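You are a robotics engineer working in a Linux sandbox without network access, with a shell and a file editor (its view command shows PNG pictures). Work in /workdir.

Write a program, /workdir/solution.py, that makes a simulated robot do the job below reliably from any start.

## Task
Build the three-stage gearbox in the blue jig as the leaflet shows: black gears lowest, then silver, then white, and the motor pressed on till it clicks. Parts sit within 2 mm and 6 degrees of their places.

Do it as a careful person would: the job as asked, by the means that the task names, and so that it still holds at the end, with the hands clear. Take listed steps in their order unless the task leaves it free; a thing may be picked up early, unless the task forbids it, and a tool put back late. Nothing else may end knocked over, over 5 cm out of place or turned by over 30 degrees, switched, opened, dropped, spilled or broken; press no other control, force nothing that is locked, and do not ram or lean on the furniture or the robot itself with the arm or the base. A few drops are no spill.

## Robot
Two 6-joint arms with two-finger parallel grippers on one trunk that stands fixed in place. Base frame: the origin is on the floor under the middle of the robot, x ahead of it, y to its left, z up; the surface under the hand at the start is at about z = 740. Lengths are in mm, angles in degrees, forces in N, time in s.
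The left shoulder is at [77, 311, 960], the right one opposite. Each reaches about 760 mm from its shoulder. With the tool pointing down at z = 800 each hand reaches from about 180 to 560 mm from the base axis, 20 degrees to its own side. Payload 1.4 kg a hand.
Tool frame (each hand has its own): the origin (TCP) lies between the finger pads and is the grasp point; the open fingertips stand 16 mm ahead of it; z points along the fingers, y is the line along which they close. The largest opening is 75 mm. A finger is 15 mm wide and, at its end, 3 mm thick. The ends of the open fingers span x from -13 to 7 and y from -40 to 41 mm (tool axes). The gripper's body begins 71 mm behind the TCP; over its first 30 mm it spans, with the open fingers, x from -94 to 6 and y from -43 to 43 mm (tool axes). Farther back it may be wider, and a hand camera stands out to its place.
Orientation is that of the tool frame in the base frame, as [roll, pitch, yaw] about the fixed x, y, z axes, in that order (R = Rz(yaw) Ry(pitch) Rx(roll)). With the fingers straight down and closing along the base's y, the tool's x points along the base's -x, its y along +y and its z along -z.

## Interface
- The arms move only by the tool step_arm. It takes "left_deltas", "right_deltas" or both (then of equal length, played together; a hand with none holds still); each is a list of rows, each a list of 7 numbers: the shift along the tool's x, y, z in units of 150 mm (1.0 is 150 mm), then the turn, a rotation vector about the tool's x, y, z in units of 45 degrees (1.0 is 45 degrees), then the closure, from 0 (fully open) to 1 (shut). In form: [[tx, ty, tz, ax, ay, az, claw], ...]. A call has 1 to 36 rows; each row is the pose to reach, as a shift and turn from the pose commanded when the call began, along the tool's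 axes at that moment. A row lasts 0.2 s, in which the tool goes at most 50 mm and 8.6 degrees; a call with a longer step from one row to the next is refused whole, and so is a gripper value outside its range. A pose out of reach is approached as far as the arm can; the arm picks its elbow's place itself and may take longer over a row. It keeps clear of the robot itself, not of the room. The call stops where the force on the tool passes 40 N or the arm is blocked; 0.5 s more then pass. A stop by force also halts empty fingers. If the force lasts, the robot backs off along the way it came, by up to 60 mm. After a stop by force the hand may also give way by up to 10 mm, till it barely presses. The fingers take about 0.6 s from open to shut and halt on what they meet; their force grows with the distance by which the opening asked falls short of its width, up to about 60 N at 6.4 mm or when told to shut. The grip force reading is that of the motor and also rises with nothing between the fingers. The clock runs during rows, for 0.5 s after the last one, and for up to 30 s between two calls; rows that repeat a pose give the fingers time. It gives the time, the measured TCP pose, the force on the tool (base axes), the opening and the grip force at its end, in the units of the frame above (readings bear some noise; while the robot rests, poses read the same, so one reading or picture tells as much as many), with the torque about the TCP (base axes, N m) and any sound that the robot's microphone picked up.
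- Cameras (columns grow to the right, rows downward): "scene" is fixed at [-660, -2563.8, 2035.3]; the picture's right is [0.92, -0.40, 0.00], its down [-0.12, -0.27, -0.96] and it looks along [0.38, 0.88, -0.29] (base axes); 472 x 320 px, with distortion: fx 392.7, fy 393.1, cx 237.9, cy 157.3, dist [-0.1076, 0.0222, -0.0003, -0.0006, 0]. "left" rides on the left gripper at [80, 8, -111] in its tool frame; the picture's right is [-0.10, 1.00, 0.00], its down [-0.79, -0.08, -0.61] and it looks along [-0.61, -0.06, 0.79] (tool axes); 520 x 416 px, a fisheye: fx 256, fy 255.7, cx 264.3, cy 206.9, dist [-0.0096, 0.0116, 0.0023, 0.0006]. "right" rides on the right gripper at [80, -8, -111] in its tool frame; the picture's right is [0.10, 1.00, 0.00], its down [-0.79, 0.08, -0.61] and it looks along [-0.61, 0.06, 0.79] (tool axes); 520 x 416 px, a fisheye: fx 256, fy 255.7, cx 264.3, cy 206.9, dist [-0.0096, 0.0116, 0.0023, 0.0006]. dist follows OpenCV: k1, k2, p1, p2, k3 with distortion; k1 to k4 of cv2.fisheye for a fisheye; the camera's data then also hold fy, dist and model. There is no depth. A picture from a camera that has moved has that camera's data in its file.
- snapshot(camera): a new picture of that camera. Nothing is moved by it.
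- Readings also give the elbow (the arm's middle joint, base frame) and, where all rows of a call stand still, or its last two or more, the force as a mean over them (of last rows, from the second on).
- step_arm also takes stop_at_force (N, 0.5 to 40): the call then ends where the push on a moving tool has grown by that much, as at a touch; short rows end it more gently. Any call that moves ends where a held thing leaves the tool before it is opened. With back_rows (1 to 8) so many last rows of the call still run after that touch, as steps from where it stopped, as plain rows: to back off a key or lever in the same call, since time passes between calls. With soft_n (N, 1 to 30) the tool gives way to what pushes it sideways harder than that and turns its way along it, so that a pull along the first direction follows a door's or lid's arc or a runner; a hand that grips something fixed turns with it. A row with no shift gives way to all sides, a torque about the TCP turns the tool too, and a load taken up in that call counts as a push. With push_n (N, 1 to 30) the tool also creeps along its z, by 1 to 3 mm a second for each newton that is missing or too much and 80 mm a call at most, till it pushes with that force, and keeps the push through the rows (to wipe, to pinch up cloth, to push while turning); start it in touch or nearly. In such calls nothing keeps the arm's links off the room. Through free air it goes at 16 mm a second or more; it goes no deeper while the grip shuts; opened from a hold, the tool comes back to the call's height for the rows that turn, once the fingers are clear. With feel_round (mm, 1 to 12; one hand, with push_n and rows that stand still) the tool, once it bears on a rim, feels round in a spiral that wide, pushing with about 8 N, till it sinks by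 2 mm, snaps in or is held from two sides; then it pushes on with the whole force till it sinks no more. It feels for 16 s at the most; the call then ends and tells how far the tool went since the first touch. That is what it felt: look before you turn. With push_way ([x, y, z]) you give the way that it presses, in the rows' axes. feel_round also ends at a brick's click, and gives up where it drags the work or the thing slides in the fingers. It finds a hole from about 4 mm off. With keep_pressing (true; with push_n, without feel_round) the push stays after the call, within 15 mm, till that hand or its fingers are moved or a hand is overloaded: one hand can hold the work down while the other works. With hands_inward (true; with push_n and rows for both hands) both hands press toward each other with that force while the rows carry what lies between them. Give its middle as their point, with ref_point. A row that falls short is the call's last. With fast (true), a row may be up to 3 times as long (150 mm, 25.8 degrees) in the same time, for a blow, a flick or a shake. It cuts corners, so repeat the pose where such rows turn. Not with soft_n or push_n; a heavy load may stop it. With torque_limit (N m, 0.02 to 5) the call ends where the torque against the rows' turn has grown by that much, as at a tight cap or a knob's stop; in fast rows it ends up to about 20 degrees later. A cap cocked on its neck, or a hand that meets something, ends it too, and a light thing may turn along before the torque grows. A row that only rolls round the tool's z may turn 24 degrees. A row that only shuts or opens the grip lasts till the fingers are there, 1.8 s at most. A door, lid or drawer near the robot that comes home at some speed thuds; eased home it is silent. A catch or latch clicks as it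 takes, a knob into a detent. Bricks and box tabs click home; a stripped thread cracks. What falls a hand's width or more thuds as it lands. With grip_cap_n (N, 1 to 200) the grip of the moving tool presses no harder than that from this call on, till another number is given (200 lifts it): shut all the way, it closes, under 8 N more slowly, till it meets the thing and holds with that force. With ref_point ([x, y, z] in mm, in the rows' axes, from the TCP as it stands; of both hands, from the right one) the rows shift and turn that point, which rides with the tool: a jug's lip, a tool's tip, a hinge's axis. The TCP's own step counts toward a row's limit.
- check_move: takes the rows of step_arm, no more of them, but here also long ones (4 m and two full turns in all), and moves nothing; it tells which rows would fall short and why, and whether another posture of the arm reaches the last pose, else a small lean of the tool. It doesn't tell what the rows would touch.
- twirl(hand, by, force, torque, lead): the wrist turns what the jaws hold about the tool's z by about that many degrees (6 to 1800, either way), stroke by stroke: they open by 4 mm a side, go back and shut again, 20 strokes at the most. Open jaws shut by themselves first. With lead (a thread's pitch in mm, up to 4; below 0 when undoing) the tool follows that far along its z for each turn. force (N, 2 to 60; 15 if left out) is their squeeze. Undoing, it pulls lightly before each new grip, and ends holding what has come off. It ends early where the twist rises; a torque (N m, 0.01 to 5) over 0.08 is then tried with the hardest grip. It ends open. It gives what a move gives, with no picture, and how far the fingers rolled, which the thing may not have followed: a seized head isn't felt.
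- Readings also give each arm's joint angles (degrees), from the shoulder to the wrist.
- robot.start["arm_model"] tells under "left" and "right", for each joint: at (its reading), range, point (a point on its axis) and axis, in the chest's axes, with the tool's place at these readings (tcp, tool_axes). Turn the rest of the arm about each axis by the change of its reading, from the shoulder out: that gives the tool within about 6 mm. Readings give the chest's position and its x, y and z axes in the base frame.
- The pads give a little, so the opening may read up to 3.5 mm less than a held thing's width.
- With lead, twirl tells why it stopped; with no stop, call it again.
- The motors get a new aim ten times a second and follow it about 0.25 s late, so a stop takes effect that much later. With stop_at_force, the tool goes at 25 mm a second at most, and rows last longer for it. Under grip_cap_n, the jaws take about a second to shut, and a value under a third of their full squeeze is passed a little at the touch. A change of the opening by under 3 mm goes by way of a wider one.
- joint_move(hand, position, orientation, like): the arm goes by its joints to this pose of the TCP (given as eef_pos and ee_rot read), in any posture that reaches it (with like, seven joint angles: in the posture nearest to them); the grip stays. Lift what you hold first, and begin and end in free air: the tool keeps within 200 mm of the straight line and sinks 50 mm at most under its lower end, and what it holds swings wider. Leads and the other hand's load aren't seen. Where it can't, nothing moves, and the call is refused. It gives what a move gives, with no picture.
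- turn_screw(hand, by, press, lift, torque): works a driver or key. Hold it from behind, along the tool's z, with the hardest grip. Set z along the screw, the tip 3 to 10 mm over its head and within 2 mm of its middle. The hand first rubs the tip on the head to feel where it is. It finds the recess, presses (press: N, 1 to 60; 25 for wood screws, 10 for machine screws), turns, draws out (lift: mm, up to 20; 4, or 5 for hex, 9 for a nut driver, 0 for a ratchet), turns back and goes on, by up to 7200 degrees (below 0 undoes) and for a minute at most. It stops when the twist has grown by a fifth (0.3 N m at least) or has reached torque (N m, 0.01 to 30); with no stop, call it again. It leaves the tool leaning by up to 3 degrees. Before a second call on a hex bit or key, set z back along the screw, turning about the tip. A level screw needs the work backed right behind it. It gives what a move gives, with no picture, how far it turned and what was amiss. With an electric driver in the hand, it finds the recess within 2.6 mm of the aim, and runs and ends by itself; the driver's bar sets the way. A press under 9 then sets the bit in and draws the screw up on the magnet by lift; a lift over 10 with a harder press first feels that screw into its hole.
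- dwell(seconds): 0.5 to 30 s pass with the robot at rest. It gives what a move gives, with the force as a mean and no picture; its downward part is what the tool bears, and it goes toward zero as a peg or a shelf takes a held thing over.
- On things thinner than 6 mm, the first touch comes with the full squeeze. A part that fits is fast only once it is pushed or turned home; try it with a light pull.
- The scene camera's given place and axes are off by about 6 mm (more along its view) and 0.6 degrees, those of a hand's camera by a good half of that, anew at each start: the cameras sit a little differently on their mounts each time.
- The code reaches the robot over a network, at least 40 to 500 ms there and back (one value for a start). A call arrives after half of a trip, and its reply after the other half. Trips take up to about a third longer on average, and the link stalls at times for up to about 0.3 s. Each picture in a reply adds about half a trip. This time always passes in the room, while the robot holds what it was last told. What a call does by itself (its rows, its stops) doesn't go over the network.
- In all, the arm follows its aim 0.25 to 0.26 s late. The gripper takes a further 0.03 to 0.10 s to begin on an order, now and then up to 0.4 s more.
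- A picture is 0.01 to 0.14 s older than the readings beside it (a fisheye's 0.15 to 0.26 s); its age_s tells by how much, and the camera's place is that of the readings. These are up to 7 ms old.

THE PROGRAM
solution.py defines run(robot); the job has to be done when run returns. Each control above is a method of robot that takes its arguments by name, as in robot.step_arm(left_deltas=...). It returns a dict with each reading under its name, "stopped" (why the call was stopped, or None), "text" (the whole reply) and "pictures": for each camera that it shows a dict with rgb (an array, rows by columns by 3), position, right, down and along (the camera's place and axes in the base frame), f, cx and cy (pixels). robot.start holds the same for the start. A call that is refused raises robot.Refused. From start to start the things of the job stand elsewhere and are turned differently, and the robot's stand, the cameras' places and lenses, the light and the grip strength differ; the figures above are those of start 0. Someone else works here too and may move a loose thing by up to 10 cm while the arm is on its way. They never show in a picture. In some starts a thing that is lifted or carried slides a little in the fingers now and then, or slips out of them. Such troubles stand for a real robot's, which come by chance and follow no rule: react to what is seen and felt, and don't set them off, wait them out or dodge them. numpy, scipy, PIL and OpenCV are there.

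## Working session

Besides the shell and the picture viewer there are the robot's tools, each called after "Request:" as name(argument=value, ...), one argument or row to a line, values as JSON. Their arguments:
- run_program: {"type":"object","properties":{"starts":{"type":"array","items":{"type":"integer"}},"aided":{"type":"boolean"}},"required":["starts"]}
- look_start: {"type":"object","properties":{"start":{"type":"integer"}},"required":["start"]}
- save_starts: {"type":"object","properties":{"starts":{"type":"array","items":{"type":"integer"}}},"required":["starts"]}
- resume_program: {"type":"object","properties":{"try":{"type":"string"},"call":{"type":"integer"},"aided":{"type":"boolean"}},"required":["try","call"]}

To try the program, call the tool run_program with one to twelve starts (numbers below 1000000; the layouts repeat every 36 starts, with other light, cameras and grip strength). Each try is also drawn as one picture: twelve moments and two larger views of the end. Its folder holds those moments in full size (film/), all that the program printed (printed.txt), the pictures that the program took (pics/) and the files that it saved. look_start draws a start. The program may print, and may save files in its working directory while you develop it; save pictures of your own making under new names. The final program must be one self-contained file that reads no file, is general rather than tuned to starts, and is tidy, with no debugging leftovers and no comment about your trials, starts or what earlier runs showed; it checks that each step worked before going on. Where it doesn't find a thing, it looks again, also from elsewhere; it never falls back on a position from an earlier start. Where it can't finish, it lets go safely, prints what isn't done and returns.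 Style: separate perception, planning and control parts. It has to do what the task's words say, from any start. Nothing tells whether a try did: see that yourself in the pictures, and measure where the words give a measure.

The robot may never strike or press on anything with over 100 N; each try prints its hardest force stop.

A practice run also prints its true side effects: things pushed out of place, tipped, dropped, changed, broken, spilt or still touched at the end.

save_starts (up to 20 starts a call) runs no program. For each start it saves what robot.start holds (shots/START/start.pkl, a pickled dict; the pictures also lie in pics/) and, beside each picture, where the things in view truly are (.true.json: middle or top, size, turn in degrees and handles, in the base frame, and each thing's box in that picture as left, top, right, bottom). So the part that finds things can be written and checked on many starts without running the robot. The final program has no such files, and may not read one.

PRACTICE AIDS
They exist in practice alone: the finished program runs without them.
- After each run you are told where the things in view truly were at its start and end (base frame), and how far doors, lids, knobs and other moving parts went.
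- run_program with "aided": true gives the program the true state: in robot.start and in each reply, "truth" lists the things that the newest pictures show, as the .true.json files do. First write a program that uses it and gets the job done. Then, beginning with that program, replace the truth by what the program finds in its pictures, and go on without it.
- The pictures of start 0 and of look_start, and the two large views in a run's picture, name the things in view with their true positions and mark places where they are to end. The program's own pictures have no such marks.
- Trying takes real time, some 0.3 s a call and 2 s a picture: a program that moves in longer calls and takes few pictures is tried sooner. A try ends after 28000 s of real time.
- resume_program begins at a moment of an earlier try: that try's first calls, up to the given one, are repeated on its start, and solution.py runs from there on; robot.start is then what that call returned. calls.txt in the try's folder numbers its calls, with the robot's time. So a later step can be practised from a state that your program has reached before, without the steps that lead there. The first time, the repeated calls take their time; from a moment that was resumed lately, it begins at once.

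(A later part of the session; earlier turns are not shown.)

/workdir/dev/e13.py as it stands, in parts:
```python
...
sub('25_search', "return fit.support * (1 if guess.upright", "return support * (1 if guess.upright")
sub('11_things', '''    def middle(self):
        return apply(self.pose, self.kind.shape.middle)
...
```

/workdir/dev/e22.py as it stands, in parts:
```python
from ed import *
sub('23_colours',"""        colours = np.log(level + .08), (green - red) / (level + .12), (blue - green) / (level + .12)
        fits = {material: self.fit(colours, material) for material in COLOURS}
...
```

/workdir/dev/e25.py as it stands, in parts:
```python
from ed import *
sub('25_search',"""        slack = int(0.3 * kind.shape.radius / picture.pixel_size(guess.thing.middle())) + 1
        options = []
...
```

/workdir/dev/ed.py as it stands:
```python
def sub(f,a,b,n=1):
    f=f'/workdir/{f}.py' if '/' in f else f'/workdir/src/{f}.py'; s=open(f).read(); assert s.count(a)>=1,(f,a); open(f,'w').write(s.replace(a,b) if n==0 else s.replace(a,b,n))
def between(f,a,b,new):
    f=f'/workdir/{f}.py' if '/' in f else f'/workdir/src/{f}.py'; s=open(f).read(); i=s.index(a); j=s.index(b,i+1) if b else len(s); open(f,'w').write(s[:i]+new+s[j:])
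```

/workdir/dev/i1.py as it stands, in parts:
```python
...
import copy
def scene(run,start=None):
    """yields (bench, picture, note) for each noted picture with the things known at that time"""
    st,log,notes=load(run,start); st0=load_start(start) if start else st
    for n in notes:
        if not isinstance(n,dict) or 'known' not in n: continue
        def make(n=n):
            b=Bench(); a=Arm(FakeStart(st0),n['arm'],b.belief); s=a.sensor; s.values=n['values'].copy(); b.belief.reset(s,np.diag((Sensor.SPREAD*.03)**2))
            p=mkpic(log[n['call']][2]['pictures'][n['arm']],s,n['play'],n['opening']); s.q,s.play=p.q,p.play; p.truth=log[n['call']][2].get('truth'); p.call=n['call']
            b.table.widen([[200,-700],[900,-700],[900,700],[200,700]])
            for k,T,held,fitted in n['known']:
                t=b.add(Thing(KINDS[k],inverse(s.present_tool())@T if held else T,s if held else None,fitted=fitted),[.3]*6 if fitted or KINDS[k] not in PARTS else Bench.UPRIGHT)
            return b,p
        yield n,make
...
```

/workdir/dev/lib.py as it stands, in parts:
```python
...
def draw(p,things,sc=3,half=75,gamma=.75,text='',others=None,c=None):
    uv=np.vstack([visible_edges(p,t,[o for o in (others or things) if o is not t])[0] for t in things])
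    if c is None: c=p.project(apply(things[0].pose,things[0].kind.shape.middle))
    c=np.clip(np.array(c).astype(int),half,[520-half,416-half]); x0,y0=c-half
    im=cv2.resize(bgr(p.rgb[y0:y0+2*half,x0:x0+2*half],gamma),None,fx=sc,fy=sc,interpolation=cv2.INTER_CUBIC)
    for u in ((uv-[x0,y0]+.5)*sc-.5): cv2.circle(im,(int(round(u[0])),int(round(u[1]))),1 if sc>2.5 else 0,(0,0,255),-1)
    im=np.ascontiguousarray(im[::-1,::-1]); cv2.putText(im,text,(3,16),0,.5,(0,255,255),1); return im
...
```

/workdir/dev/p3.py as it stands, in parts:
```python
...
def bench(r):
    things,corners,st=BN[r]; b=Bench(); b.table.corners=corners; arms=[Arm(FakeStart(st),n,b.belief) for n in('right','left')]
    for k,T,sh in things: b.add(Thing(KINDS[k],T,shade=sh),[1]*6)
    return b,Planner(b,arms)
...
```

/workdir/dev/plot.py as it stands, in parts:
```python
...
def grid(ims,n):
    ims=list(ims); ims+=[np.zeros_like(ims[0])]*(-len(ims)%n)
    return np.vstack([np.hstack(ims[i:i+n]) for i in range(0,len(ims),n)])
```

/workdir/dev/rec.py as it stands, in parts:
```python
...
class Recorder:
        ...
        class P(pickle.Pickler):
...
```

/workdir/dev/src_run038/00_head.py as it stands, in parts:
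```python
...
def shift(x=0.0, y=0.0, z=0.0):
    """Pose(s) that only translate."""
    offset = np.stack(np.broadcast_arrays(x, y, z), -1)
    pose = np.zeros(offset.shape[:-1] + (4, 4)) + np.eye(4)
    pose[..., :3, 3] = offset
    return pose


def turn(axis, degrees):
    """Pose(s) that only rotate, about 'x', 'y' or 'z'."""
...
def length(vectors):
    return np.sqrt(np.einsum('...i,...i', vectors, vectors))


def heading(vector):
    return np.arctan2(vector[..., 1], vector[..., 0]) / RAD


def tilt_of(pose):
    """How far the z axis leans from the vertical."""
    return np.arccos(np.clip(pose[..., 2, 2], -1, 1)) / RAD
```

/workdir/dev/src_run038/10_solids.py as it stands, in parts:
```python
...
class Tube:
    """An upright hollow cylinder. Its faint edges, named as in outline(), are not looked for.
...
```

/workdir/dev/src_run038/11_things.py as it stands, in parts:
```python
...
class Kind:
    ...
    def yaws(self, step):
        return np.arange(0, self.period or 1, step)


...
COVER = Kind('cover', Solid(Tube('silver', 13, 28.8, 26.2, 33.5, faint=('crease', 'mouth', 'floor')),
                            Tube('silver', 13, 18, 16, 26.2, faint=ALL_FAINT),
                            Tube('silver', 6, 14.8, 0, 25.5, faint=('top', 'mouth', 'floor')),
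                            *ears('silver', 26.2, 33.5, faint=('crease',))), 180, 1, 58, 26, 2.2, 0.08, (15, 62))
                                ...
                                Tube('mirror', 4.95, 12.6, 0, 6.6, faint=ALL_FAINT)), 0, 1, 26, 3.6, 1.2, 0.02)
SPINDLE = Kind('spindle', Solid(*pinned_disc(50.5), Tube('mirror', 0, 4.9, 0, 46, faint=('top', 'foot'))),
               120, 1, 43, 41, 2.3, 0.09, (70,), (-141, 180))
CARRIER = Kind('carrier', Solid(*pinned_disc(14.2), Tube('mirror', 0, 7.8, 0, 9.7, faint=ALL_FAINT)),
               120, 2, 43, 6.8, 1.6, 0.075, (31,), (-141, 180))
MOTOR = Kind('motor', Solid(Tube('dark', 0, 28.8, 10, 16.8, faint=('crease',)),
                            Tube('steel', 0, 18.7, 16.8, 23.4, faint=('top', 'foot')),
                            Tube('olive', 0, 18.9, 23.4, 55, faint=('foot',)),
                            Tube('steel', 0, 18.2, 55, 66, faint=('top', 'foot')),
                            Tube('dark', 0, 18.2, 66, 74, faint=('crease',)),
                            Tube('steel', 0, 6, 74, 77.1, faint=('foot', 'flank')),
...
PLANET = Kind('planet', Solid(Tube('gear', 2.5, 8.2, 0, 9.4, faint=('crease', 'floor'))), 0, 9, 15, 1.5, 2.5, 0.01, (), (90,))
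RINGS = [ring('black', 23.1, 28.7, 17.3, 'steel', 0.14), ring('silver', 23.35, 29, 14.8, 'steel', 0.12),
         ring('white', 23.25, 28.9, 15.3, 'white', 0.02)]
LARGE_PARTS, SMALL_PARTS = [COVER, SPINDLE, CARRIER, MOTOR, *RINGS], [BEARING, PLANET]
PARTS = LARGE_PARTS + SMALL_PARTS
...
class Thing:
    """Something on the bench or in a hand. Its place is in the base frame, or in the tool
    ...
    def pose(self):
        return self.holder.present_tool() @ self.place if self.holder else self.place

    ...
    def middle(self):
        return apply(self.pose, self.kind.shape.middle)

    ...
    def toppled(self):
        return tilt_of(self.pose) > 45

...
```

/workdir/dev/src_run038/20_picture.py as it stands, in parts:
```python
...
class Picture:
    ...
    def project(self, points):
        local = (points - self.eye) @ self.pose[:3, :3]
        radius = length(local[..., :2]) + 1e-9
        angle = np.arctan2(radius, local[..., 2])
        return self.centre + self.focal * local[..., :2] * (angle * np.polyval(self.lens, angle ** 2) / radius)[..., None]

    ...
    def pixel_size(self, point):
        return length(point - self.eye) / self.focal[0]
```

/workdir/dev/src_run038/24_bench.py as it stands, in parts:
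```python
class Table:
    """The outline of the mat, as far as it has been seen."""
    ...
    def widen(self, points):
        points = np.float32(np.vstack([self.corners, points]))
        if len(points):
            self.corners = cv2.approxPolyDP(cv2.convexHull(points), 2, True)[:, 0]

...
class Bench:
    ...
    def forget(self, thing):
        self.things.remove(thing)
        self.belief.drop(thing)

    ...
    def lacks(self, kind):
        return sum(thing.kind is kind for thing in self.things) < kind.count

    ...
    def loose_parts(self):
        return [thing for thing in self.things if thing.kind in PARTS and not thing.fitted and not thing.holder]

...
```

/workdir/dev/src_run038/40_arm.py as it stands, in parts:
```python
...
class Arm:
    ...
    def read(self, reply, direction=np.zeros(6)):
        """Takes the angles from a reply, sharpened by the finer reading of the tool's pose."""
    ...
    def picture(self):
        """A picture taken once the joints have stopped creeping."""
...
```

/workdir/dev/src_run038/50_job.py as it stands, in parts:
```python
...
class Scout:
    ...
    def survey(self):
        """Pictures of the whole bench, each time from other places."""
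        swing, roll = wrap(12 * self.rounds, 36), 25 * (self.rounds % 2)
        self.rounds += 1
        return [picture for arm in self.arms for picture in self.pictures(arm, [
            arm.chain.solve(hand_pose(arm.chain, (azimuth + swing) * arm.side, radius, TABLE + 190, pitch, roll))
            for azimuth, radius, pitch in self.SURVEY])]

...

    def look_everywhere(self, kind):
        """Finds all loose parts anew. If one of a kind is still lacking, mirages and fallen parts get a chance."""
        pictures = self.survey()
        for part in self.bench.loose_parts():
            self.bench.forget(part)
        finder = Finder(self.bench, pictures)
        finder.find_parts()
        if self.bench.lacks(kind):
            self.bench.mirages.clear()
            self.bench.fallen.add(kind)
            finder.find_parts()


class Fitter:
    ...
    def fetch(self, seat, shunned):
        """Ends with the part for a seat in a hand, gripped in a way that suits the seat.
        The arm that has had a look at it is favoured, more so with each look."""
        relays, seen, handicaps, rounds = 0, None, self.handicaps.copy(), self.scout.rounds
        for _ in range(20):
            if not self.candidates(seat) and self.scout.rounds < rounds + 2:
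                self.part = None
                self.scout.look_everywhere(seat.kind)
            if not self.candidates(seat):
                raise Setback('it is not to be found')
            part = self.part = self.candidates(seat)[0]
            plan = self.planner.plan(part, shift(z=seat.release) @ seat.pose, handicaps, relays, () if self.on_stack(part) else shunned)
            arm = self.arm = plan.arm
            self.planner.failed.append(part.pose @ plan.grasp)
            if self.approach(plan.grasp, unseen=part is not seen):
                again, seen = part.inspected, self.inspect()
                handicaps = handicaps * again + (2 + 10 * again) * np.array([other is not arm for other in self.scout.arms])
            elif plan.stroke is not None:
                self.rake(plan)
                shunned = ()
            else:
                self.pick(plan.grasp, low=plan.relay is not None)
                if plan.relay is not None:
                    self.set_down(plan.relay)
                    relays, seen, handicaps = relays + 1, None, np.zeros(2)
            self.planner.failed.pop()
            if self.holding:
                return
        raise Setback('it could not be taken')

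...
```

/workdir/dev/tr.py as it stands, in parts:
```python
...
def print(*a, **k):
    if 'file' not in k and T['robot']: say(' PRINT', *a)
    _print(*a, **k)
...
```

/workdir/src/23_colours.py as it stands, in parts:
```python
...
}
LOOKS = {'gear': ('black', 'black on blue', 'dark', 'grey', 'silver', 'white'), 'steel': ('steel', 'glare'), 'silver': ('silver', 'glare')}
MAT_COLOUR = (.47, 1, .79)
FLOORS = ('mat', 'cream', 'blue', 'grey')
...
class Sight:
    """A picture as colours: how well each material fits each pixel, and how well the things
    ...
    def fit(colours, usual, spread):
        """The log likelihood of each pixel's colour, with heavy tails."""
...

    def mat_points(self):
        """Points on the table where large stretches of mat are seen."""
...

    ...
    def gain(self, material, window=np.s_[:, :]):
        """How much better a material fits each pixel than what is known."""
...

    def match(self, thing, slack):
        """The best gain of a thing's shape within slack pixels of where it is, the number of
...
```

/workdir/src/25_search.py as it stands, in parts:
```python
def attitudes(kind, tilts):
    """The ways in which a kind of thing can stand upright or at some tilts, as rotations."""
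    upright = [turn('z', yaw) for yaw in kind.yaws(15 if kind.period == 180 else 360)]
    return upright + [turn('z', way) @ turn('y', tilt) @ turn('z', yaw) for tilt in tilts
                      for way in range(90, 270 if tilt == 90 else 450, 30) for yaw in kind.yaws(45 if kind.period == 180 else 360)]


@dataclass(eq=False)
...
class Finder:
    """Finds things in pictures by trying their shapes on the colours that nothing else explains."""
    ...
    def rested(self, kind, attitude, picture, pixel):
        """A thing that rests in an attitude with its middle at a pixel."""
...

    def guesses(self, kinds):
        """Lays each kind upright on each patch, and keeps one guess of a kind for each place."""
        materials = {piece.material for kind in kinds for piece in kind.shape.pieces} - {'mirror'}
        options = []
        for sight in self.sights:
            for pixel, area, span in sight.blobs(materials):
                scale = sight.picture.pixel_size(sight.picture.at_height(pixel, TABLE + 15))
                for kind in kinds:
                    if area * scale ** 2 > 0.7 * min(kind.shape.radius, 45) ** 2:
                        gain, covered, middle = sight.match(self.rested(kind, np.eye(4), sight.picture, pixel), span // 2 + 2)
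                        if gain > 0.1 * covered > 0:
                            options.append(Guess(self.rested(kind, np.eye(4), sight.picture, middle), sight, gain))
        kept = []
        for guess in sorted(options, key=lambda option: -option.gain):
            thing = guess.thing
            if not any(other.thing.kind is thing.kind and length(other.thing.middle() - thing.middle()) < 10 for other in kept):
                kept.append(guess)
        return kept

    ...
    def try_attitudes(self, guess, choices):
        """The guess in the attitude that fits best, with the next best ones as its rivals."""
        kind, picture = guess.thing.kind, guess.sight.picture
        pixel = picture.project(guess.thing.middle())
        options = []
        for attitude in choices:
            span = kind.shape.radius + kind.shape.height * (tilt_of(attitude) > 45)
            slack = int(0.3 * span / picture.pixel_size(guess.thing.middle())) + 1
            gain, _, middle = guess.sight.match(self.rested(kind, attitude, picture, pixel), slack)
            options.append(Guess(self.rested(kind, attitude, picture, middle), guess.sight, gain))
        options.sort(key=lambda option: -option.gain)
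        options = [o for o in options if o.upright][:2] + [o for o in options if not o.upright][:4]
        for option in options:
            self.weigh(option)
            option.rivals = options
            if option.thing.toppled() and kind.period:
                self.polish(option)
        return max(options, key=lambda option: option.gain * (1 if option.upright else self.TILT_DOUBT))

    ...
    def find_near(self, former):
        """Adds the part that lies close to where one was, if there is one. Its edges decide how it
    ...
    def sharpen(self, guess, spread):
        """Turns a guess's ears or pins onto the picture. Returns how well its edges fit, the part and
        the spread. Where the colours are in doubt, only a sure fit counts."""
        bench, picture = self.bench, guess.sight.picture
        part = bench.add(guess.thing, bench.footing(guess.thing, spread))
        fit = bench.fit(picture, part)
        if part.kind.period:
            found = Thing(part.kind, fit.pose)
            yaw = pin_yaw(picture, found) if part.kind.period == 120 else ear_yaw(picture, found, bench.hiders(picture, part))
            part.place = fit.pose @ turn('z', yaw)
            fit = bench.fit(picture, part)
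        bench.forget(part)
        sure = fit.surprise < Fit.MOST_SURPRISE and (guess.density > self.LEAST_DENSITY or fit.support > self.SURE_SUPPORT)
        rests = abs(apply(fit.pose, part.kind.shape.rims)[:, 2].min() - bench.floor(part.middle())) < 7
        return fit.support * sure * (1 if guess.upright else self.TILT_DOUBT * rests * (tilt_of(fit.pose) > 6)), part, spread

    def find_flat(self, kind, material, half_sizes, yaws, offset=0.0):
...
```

```bash
cd /workdir/dev; cat > i15.py <<'E'
"""replay inspections of large parts: toppled truths, and false ones"""
from i1 import *
cv2.setNumThreads(1)
KN = {'gear cover': COVER, 'output spindle': SPINDLE, 'planet carrier': CARRIER, 'geared motor': MOTOR, **{k.name + ' gear': k for k in RINGS}}
if os.environ.get('NOP'): Finder.polish=lambda s,g:None
def go(run):
    out=[]; tr=open(f'/workdir/runs/{run}/trace.txt').read().split('\n'); plans=[(int(l[:4]),l.split('plan ')[1]) for l in tr if l[4:].startswith('   plan ')]; nt=nf=0
    for n,make in scene(run):
        if n['tag']!='inspect': continue
        pl=[l for c,l in plans if c<=n['call']][-1]; kind=next(k for k in PARTS if pl.startswith(k.name+' '))
        if kind in SMALL_PARTS: continue
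        at=np.array(pl.split('[')[1].split(']')[0].split(),float)
        b,p=make(); t=min([t for t in b.loose_parts() if t.kind is kind],key=lambda t:length(t.pose[:3,3]-at),default=None)
        us=[u for u in p.truth or [] if KN.get(u['name']) is kind]
        if t is None: continue
        u=min(us,key=lambda u:length((t.middle()-u['centre'])[:2]),default=None); d=length((t.middle()-u['centre'])[:2]) if u else 999
        if d<60 and u['tilt']<45: continue
        if d<60:
            nt+=1
            if t.toppled() and nt>4: continue
        else:
            nf+=1
            if nf>8: continue
        b.forget(t); sup=[]; o=b.observe
        def ob(*a): f=o(*a); sup.append(f.support); return f
        b.observe=ob; t0=time.time(); r=Finder(b,[p]).find_near(t)
        if d<60: out.append('%d %s(%.0f d%.0f) '%(n['call']+1,kind.name[:3],tilt_of(t.pose),d)+('NONE' if not r else 't%.0f/%.0f d%.0f s%.2f'%(tilt_of(r.pose),u['tilt'],length((r.middle()-u['centre'])[:2]),sup[-1]))+' %.1fs'%(time.time()-t0))
        elif r: out.append('%d FALSE %s t%.0f s%.2f'%(n['call']+1,kind.name[:3],tilt_of(r.pose),sup[-1]))
    print(run,'; '.join(out),flush=True)
if __name__=='__main__':
    from multiprocessing import Pool
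    with Pool(2) as P: P.map(go,sys.argv[1:],1)
E
time python3 i15.py 038_start221 038_start225 038_start233 038_start243; time NOP=1 python3 i15.py 038_start221 038_start225 038_start233 038_start243
```

```text
038_start225 140 spi(0 d56) NONE 0.6s; 202 spi(70 d23) t71/69 d6 s0.75 0.5s; 254 spi(141 d28) t62/69 d2 s0.72 0.8s; 305 FALSE spi t73 s0.47; 366 spi(70 d27) t69/69 d4 s0.80 0.7s
038_start221 185 spi(0 d19) t130/69 d48 s0.59 2.1s; 241 spi(0 d22) NONE 2.4s; 246 spi(68 d6) t65/69 d7 s0.91 0.6s; 267 spi(0 d29) t150/69 d21 s0.48 1.1s; 318 FALSE spi t170 s0.56; 333 FALSE spi t138 s1.00; 359 FALSE spi t94 s0.57; 385 FALSE spi t95 s0.55; 397 FALSE spi t95 s0.53; 413 FALSE spi t0 s0.50; 765 spi(0 d19) t69/69 d2 s0.86 0.8s; 977 spi(0 d23) NONE 1.0s; 1075 spi(0 d21) NONE 0.7s
038_start243 1111 mot(100 d3) t99/100 d2 s0.87 2.0s; 1123 mot(100 d3) t99/100 d3 s0.87 2.0s; 1135 mot(100 d3) t99/100 d3 s0.85 2.3s; 1147 mot(100 d5) t99/100 d4 s0.85 2.2s
038_start233 257 cov(0 d3) t62/62 d2 s0.76 1.6s; 275 cov(62 d3) t61/62 d2 s0.80 1.8s; 288 cov(62 d54) t0/61 d43 s0.48 4.0s; 294 cov(62 d2) t60/61 d3 s0.86 1.6s; 446 cov(0 d3) t59/62 d5 s0.81 1.8s; 513 cov(0 d8) t61/61 d4 s0.93 1.5s; 609 spi(0 d14) t71/69 d4 s0.89 0.5s; 893 spi(0 d14) t72/70 d3 s0.88 0.5s
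038_start225 140 spi(0 d56) NONE 0.4s; 202 spi(70 d23) t71/69 d6 s0.75 0.3s; 254 spi(141 d28) t62/69 d2 s0.72 0.5s; 305 FALSE spi t76 s0.41; 366 spi(70 d27) t71/69 d4 s0.74 0.2s
038_start221 185 spi(0 d19) NONE 1.8s; 241 spi(0 d22) NONE 1.9s; 246 spi(68 d6) t64/69 d5 s0.83 0.5s; 267 spi(0 d29) NONE 0.6s; 318 FALSE spi t170 s0.55; 333 FALSE spi t141 s0.52; 359 FALSE spi t141 s0.46; 372 FALSE spi t130 s0.71; 385 FALSE spi t138 s0.58; 397 FALSE spi t131 s0.63; 413 FALSE spi t0 s0.50; 765 spi(0 d19) t69/69 d2 s0.86 0.3s; 977 spi(0 d23) NONE 0.5s; 1075 spi(0 d21) NONE 0.4s
038_start243 1111 mot(100 d3) t99/100 d2 s0.86 1.8s; 1123 mot(100 d3) t99/100 d3 s0.87 2.2s; 1135 mot(100 d3) t99/100 d3 s0.85 2.1s; 1147 mot(100 d5) t99/100 d4 s0.85 1.8s
038_start233 257 cov(0 d3) t26/62 d6 s0.58 4.0s; 275 cov(62 d3) t61/62 d2 s0.79 1.4s; 288 cov(62 d54) t0/61 d43 s0.48 3.6s; 294 cov(62 d2) t57/61 d3 s0.62 3.3s; 446 cov(0 d3) t55/62 d6 s0.67 3.2s; 513 cov(0 d8) t61/61 d4 s0.93 1.3s; 609 spi(0 d14) t70/69 d4 s0.89 0.4s; 893 spi(0 d14) t72/70 d2 s0.88 0.3s
real	0m39.665s
user	1m12.239s
sys	0m1.147s

real	0m39.540s
user	1m6.879s
sys	0m0.995s
```

```bash
cd /workdir/dev; cat > i16.py <<'E'
from i1 import *
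run=sys.argv[1]; calls=[int(c) for c in sys.argv[2].split(',')]; ims=[]
tr=open(f'/workdir/runs/{run}/trace.txt').read().split('\n'); plans=[(int(l[:4]),l.split('plan ')[1]) for l in tr if l[4:].startswith('   plan ')]
for n,make in scene(run):
    if n['call']+1 not in calls: continue
    pl=[l for c,l in plans if c<=n['call']][-1]; kind=next(k for k in PARTS if pl.startswith(k.name+' ')); at=np.array(pl.split('[')[1].split(']')[0].split(),float)
    b,p=make(); t=min([t for t in b.loose_parts() if t.kind is kind],key=lambda t:length(t.pose[:3,3]-at)); b.forget(t)
    o=Finder.sharpen; L=[]
    def sh(s,g,sp):
        pose=g.thing.pose.copy(); r=o(s,g,sp); L.append((r[0],Thing(kind,pose),g.density)); return r
    Finder.sharpen=sh; F=Finder(b,[p]); g=F.sights[0].gain('steel'); r=F.find_near(t); Finder.sharpen=o
    c=p.project(t.middle()); print(p.call+1,[(round(float(a),2),round(tilt_of(u.pose)),round(heading(u.pose[:3,2])),round(float(d),1)) for a,u,d in L],r and r.middle())
    ims.append(draw(p,[t],1.5,100,1,c=c,text=str(p.call+1)))
    best=sorted(L,key=lambda x:-x[0])[:1]; ims.append(draw(p,[r or best[0][1]],1.5,100,1,c=c))
    q=copy.copy(p); q.rgb=np.uint8(np.clip(np.dstack([np.float32(g)]*3)*40+128,0,255)); ims.append(draw(q,[Thing(PLANET,shift(z=-1000))],1.5,100,1,c=c))
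cv2.imwrite('/workdir/view/a.png',grid(ims,6))
E
python3 i16.py 038_start221 185,241,267,977,1075,333
```

```text
185 [(0.26, 70, -138, 2.3), (0.23, 70, -126, 2.3), (0.26, 70, -162, 2.2), (0.23, 70, -108, 2.3), (0.15, 60, -138, 2.3), (0.34, 60, -132, 2.3), (0.0, 75, -138, 2.2), (0.33, 60, -162, 2.3), (0.0, 141, 48, 2.1), (0.32, 141, 18, 1.7), (0.54, 141, 48, 2.1), (0.0, 0, 0, 0.0)] [291.04 227.91 777.86]
241 [(0.29, 70, -120, 2.1), (0.22, 70, -102, 2.2), (0.34, 70, -144, 2.2), (0.17, 70, -78, 2.1), (0.16, 60, -120, 2.2), (0.28, 45, -120, 2.0), (0.31, 60, -102, 2.2), (0.25, 45, -150, 2.1), (0.0, 141, 72, 1.9), (0.29, 141, 36, 1.7), (0.38, 141, 72, 1.9), (0.27, 141, 18, 1.7), (0.0, 0, 0, 0.0)] None
267 [(0.38, 70, -36, 0.8), (0.34, 70, -42, 0.7), (0.33, 90, 180, 1.0), (0.44, 141, 156, 0.8), (0.43, 141, 162, 0.8), (0.0, 0, 0, 0.0)] [441.84 -41.01 771.77]
333 [(0.28, 70, 174, 1.5), (0.29, 70, 126, 1.6), (0.32, 70, 150, 1.6), (0.26, 90, 126, 1.6), (0.33, 141, -30, 1.4), (0.9, 141, -42, 1.4), (0.0, 180, 150, 1.3), (0.44, 180, -90, 1.3)] [406.77 368.51 767.17]
977 [(0.0, 90, -168, 0.4), (0.0, 141, 180, 0.4), (0.0, 141, 168, 0.4), (0.0, 0, 0, 0.0)] None
1075 [(0.0, 0, 0, 0.0)] None
```

View /workdir/view/a.png

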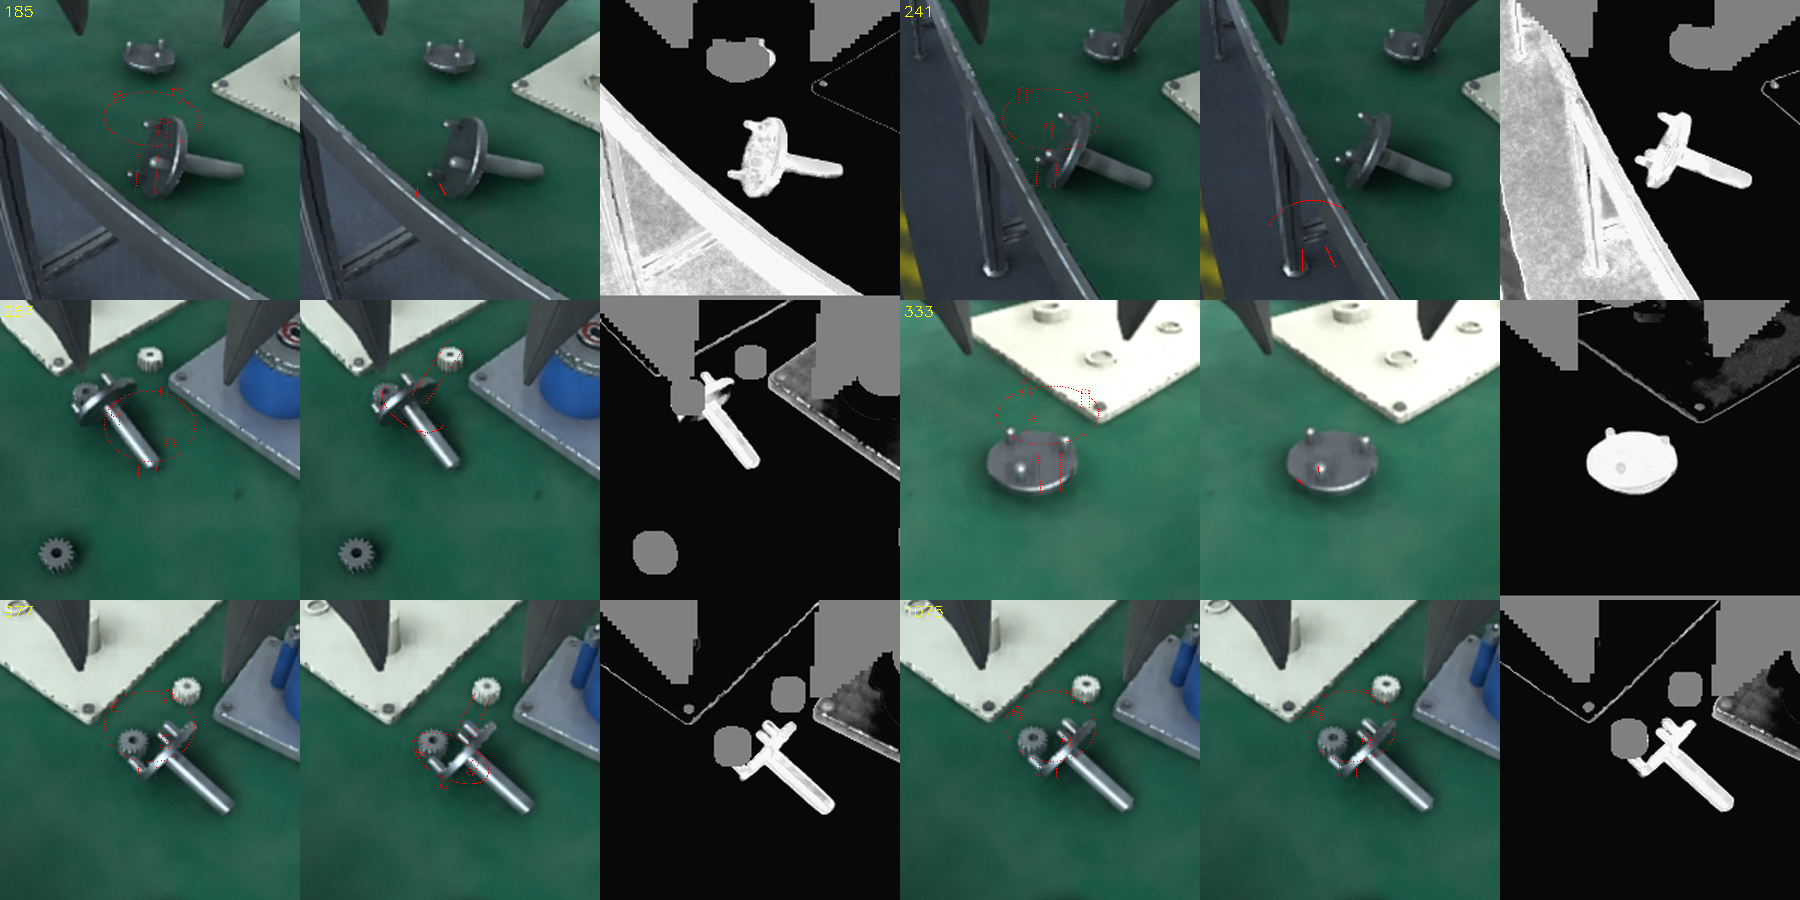

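```bash
cd /workdir/dev; cat > e26.py <<'E'
from ed import *
sub('25_search',"""            span = kind.shape.radius + kind.shape.height * (tilt_of(attitude) > 45)
            slack = int(0.3 * span / picture.pixel_size(guess.thing.middle())) + 1
""","""            span = 0.3 * kind.shape.radius + 0.5 * kind.shape.height * (tilt_of(attitude) > 45)
            slack = int(span / picture.pixel_size(guess.thing.middle())) + 1
""")
sub('25_search',"""    upright = [turn('z', yaw) for yaw in kind.yaws(15 if kind.period == 180 else 360)]
    return upright + [turn('z', way) @ turn('y', tilt) @ turn('z', yaw) for tilt in tilts
                      for way in range(90, 270 if tilt == 90 else 450, 30) for yaw in kind.yaws(45 if kind.period == 180 else 360)]
""","""    upright = [turn('z', yaw) for yaw in kind.yaws(15 if kind.period == 180 else 360)]
    ways = range(90, 270 if kind is PLANET else 450, 12 if kind is SPINDLE else 30)
    return upright + [turn('z', way) @ turn('y', tilt) @ turn('z', yaw)
                      for tilt in tilts for way in ways for yaw in kind.yaws(45 if kind.period == 180 else 360)]
""")
sub('25_search',"""        return fit.support * sure * (1 if guess.upright else self.TILT_DOUBT * rests * (tilt_of(fit.pose) > 6)), part, spread
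""","""        tilted = rests and tilt_of(fit.pose) > 6 and (part.dark or part.kind is PLANET or fit.support > 0.55 and fit.count > 40)
        return fit.support * sure * (1 if guess.upright else self.TILT_DOUBT * tilted), part, spread
""")
E
python3 e26.py; sed -i 's/b.table.widen(\[\[200,-700\],\[900,-700\],\[900,700\],\[200,700\]\])/b.table.widen(TB.get(run,[[200,-700],[900,-700],[900,700],[200,700]]))/; s/^def scene/TB={}\ndef scene/' i1.py; cat >> i1.py <<'E'
def real_table(run):
    S=[m for n,m in scene(run)][:12]; t=Table()
    for m in S: t.widen(Sight(m()[1]).mat_points())
    TB[run]=t.corners
E
python3 - <<'E'
s=open('/workdir/dev/i1.py').read(); i=s.index("if __name__=='__main__':"); j=s.index('def real_table'); open('/workdir/dev/i1.py','w').write(s[:i]+s[j:])
for f,a in(('i15.py',"    out=[]; tr="),('i16.py',"tr=open(")):
    s=open(f).read(); ind=a[:len(a)-len(a.lstrip())]; open(f,'w').write(s.replace(a,ind+'real_table(run)\n'+a,1))
E
python3 i16.py 038_start221 185,241,267,977,1075,333;  time python3 i15.py 038_start221 038_start225 038_start233
```

```text
185 [(0.67, 70, 144, 2.1), (0.67, 70, 144, 2.1)] [344.79 235.46 755.23]
241 [(0.0, 70, -156, 1.8), (0.0, 70, -162, 1.5), (0.0, 70, -162, 1.7), (0.0, 70, -150, 1.8), (0.0, 90, -168, 1.7), (0.0, 90, -168, 1.4), (0.0, 60, -6, 2.8), (0.0, 75, -162, 1.8), (0.0, 141, 60, 2.9), (0.0, 141, 72, 2.4), (0.0, 141, 60, 2.6), (0.0, 141, 36, 2.6), (0.0, 0, 0, 0.0)] None
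267 [(0.0, 70, -42, 0.7), (0.0, 70, -42, 0.7), (0.0, 70, -36, 0.8), (0.0, 90, 174, 1.0), (0.0, 90, 180, 0.9), (0.0, 75, -42, 0.6), (0.0, 141, 156, 0.8), (0.0, 141, 156, 0.8), (0.0, 0, 0, 0.0)] None
333 [(0.0, 70, 120, 1.6), (0.0, 70, -180, 1.5), (0.0, 70, 174, 1.5), (0.0, 70, 108, 1.4), (0.0, 90, 132, 1.8), (0.0, 90, 156, 1.8), (0.0, 90, 144, 1.9), (0.0, 141, -30, 1.4), (0.0, 141, -36, 1.4), (0.0, 141, -30, 1.4), (0.0, 141, -48, 1.3), (0.0, 0, 0, 0.0)] None
977 [(0.0, 90, -168, 0.4), (0.0, 141, -180, 0.4), (0.0, 141, 180, 0.4), (0.0, 141, 180, 0.4), (0.0, 0, 0, 0.0)] None
1075 [(0.0, 0, 0, 0.0)] None
038_start225 140 spi(0 d56) NONE 1.1s; 202 spi(70 d23) t69/69 d6 s0.76 0.7s; 254 spi(141 d28) NONE 1.6s; 366 spi(70 d27) t71/69 d4 s0.74 0.8s
038_start221 185 spi(0 d19) t70/69 d7 s0.74 0.5s; 241 spi(0 d22) NONE 2.8s; 246 spi(68 d6) t64/69 d6 s0.84 0.8s; 267 spi(0 d29) NONE 1.9s; 346 FALSE spi t95 s0.58; 359 FALSE spi t95 s0.59; 372 FALSE spi t95 s0.56; 385 FALSE spi t95 s0.56; 397 FALSE spi t128 s0.69; 765 spi(0 d19) t69/69 d2 s0.87 1.4s; 977 spi(0 d23) NONE 1.4s; 1075 spi(0 d21) NONE 1.0s
038_start233 257 cov(0 d3) t62/62 d2 s0.76 1.6s; 275 cov(62 d3) t61/62 d2 s0.80 2.1s; 288 cov(62 d54) t0/61 d43 s0.48 6.2s; 294 cov(62 d2) t60/61 d3 s0.86 2.0s; 446 cov(0 d3) t59/62 d5 s0.81 2.2s; 513 cov(0 d8) t61/61 d4 s0.93 1.9s; 609 spi(0 d14) t71/69 d4 s0.89 0.9s; 893 spi(0 d14) t72/70 d3 s0.89 0.7s
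real	0m56.342s
user	1m30.200s
sys	0m1.325s
```

```bash
cd /workdir/dev; cat > i17.py <<'E'
from i1 import *
run='038_start221'; real_table(run); ims=[]
for n,make in scene(run):
    if n['call']+1 not in (241,267,977): continue
    b,p=make(); t=[t for t in b.loose_parts() if t.kind is SPINDLE][0]; b.forget(t); F=Finder(b,[p]); s=F.sights[0]
    u=[u for u in p.truth if u['name']=='output spindle'][0]; pt=np.array(u['centre'],float); pt[2]=755; R=[]
    for a in attitudes(SPINDLE,(70,))[1:]:
        th=F.rested(SPINDLE,a,p,p.project(pt)); g,c,m=s.match(th,25); R.append((g,c,heading(a[:3,2]),F.rested(SPINDLE,a,p,m)))
    R.sort(key=lambda r:-r[0]); print(p.call+1,pt,[(round(float(g)),round(float(c)),round(h),th.middle()[:2].round()) for g,c,h,th in R[:4]])
    things=[F.rested(SPINDLE,np.eye(4),p,p.project(t.middle()))]; px=s.match(things[0],int(18/p.pixel_size(t.middle())))[2]; print('   anchor',F.rested(SPINDLE,a,p,px).middle())
    ims.append(draw(p,[R[0][3]],2,75,1))
    for m in('steel','mirror'):
        q=copy.copy(p); q.rgb=np.uint8(np.clip(np.dstack([np.float32(s.gain(m))]*3)*40+128,0,255)); ims.append(draw(q,[R[0][3]],2,75,1))
cv2.imwrite('/workdir/view/a.png',grid(ims,6))
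E
python3 i17.py
```

```text
241 [338. 236. 755.] [(1623, 1415, 150, array([346., 239.])), (1516, 1163, 138, array([344., 235.])), (810, 1667, 162, array([346., 240.])), (765, 2119, -174, array([317., 236.]))]
   anchor [302.64 239.32 754.69]
267 [425. -53. 755.] [(560, 1020, -42, array([414., -34.])), (228, 1190, -54, array([417., -32.])), (115, 843, -30, array([412., -36.])), (43, 1504, -174, array([444., -28.]))]
   anchor [425.57 -43.81 754.69]
977 [425. -53. 755.] [(71, 870, 90, array([423., -54.])), (-24, 1059, 102, array([429., -54.])), (-129, 918, 78, array([430., -55.])), (-205, 2100, -174, array([443., -34.]))]
   anchor [417.18 -39.64 754.69]
```

View /workdir/view/a.png

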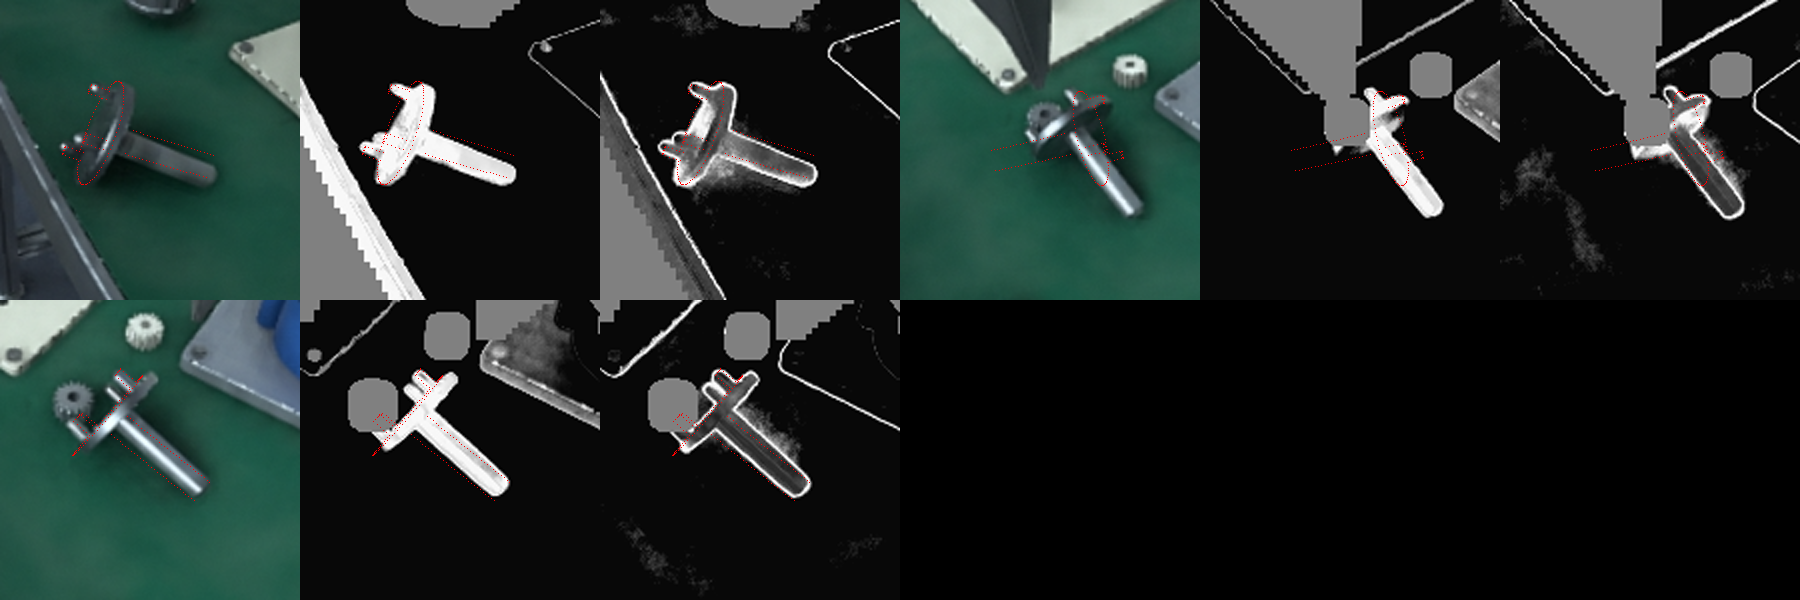

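```bash
cd /workdir/dev; cat > e27.py <<'E'
from ed import *
sub('11_things',"Tube('mirror', 0, 4.9, 0, 46,","Tube('shaft', 0, 4.9, 0, 46,")
sub('23_colours',"""LOOKS = {'gear': ('black', 'black on blue', 'dark', 'grey', 'silver', 'white'), 'steel': ('steel', 'glare'), 'silver': ('silver', 'glare')}
""","""LOOKS = {'gear': ('black', 'black on blue', 'dark', 'grey', 'silver', 'white'), 'shaft': ('mirror', 'steel', 'glare'),
         'steel': ('steel', 'glare'), 'silver': ('silver', 'glare')}
""")
sub('25_search',"- {'mirror'}","- {'mirror', 'shaft'}")
sub('50_job',"""    def look_everywhere(self, kind):
        \"\"\"Finds all loose parts anew. If one of a kind is still lacking, mirages and fallen parts get a chance.\"\"\"
        pictures = self.survey()
        for part in self.bench.loose_parts():
            self.bench.forget(part)
""","""    def look_everywhere(self, kind, anew):
        \"\"\"Looks for a lacking part of a kind, or finds all loose parts anew. If one is still
        lacking then, mirages and fallen parts get a chance.\"\"\"
        pictures = self.survey()
        if anew or not self.bench.lacks(kind):
            for part in self.bench.loose_parts():
                self.bench.forget(part)
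""")
sub('50_job',"self.scout.look_everywhere(seat.kind)","self.scout.look_everywhere(seat.kind, anew=self.scout.rounds > rounds or seat.kind is PLANET)")
E
python3 e27.py; grep -n "mirror" ../src/*.py | grep -v 11_things; (python3 i15.py 038_start221 038_start225 > /tmp/a.txt; cat /tmp/a.txt);  O=a python3 i13.py 038_start221 263 315 spindle 425 -53 & O=c python3 i13.py 038_start221 175 236 spindle 338 236; wait
```

```text
../src/23_colours.py:14:    'mirror': ((-.3, .25, -.1), (.5, .22, .1)),
../src/23_colours.py:21:LOOKS = {'gear': ('black', 'black on blue', 'dark', 'grey', 'silver', 'white'), 'shaft': ('mirror', 'steel', 'glare'),
../src/25_search.py:74:        materials = {piece.material for kind in kinds for piece in kind.shape.pieces} - {'mirror', 'shaft'}
038_start225 140 spi(0 d56) NONE 1.2s; 202 spi(70 d23) t71/69 d6 s0.76 0.6s; 254 spi(141 d28) t62/69 d2 s0.73 1.5s; 366 spi(70 d27) t71/69 d4 s0.75 0.8s
038_start221 185 spi(0 d19) t70/69 d7 s0.75 0.5s; 241 spi(0 d22) t68/69 d6 s0.80 0.8s; 246 spi(68 d6) t64/69 d6 s0.84 0.8s; 267 spi(0 d29) t68/69 d4 s0.70 1.6s; 333 FALSE spi t140 s0.66; 359 FALSE spi t125 s0.59; 397 FALSE spi t136 s1.00; 765 spi(0 d19) t69/69 d2 s0.81 0.7s; 977 spi(0 d23) t70/69 d1 s0.80 0.8s; 1075 spi(0 d21) t70/69 d2 s0.93 0.7s
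[(array([428., -17., 770.]), 2364), (array([417., -29., 770.]), 1142), (array([416., -13., 770.]), 388), (array([421., -55., 770.]), 233)]
  try [583.04 -94.03 769.5 ] g2743 d0.66 -> [621.53 -86.77 754.69] t70 g7634 d2.16
  try [402.83 336.98 769.5 ] g2313 d1.13 -> [420.3  356.98 754.69] t70 g3772 d2.63
4.7894158363342285
carrier [427.95 -34.3  753.75] t31 g8005 d1.30
spindle [420.3  356.98 754.69] t70 g3772 d2.63
planet [426.22 -66.48 744.7 ] t0 g1676 d2.11
planet [430.07 -10.73 744.7 ] t0 g900 d2.17
[(array([318., 257., 770.]), 1665), (array([322., 248., 770.]), 966), (array([351., 233., 770.]), 79)]
  try [406.53 333.36 769.5 ] g8931 d1.43 -> [425.78 353.35 754.69] t70 g11807 d2.54
  try [402.54 344.54 769.5 ] g7916 d1.32 -> [427.16 351.18 754.69] t70 g11710 d2.51
  try [322.43 246.87 769.5 ] g6353 d0.89 -> [341.25 235.55 754.69] t70 g13010 d2.69
  try [318.87 256.47 769.5 ] g4913 d0.77 -> [342.01 235.65 754.69] t70 g13024 d2.69
6.631809949874878
spindle [342.01 235.65 754.69] t70 g13024 d2.69
```

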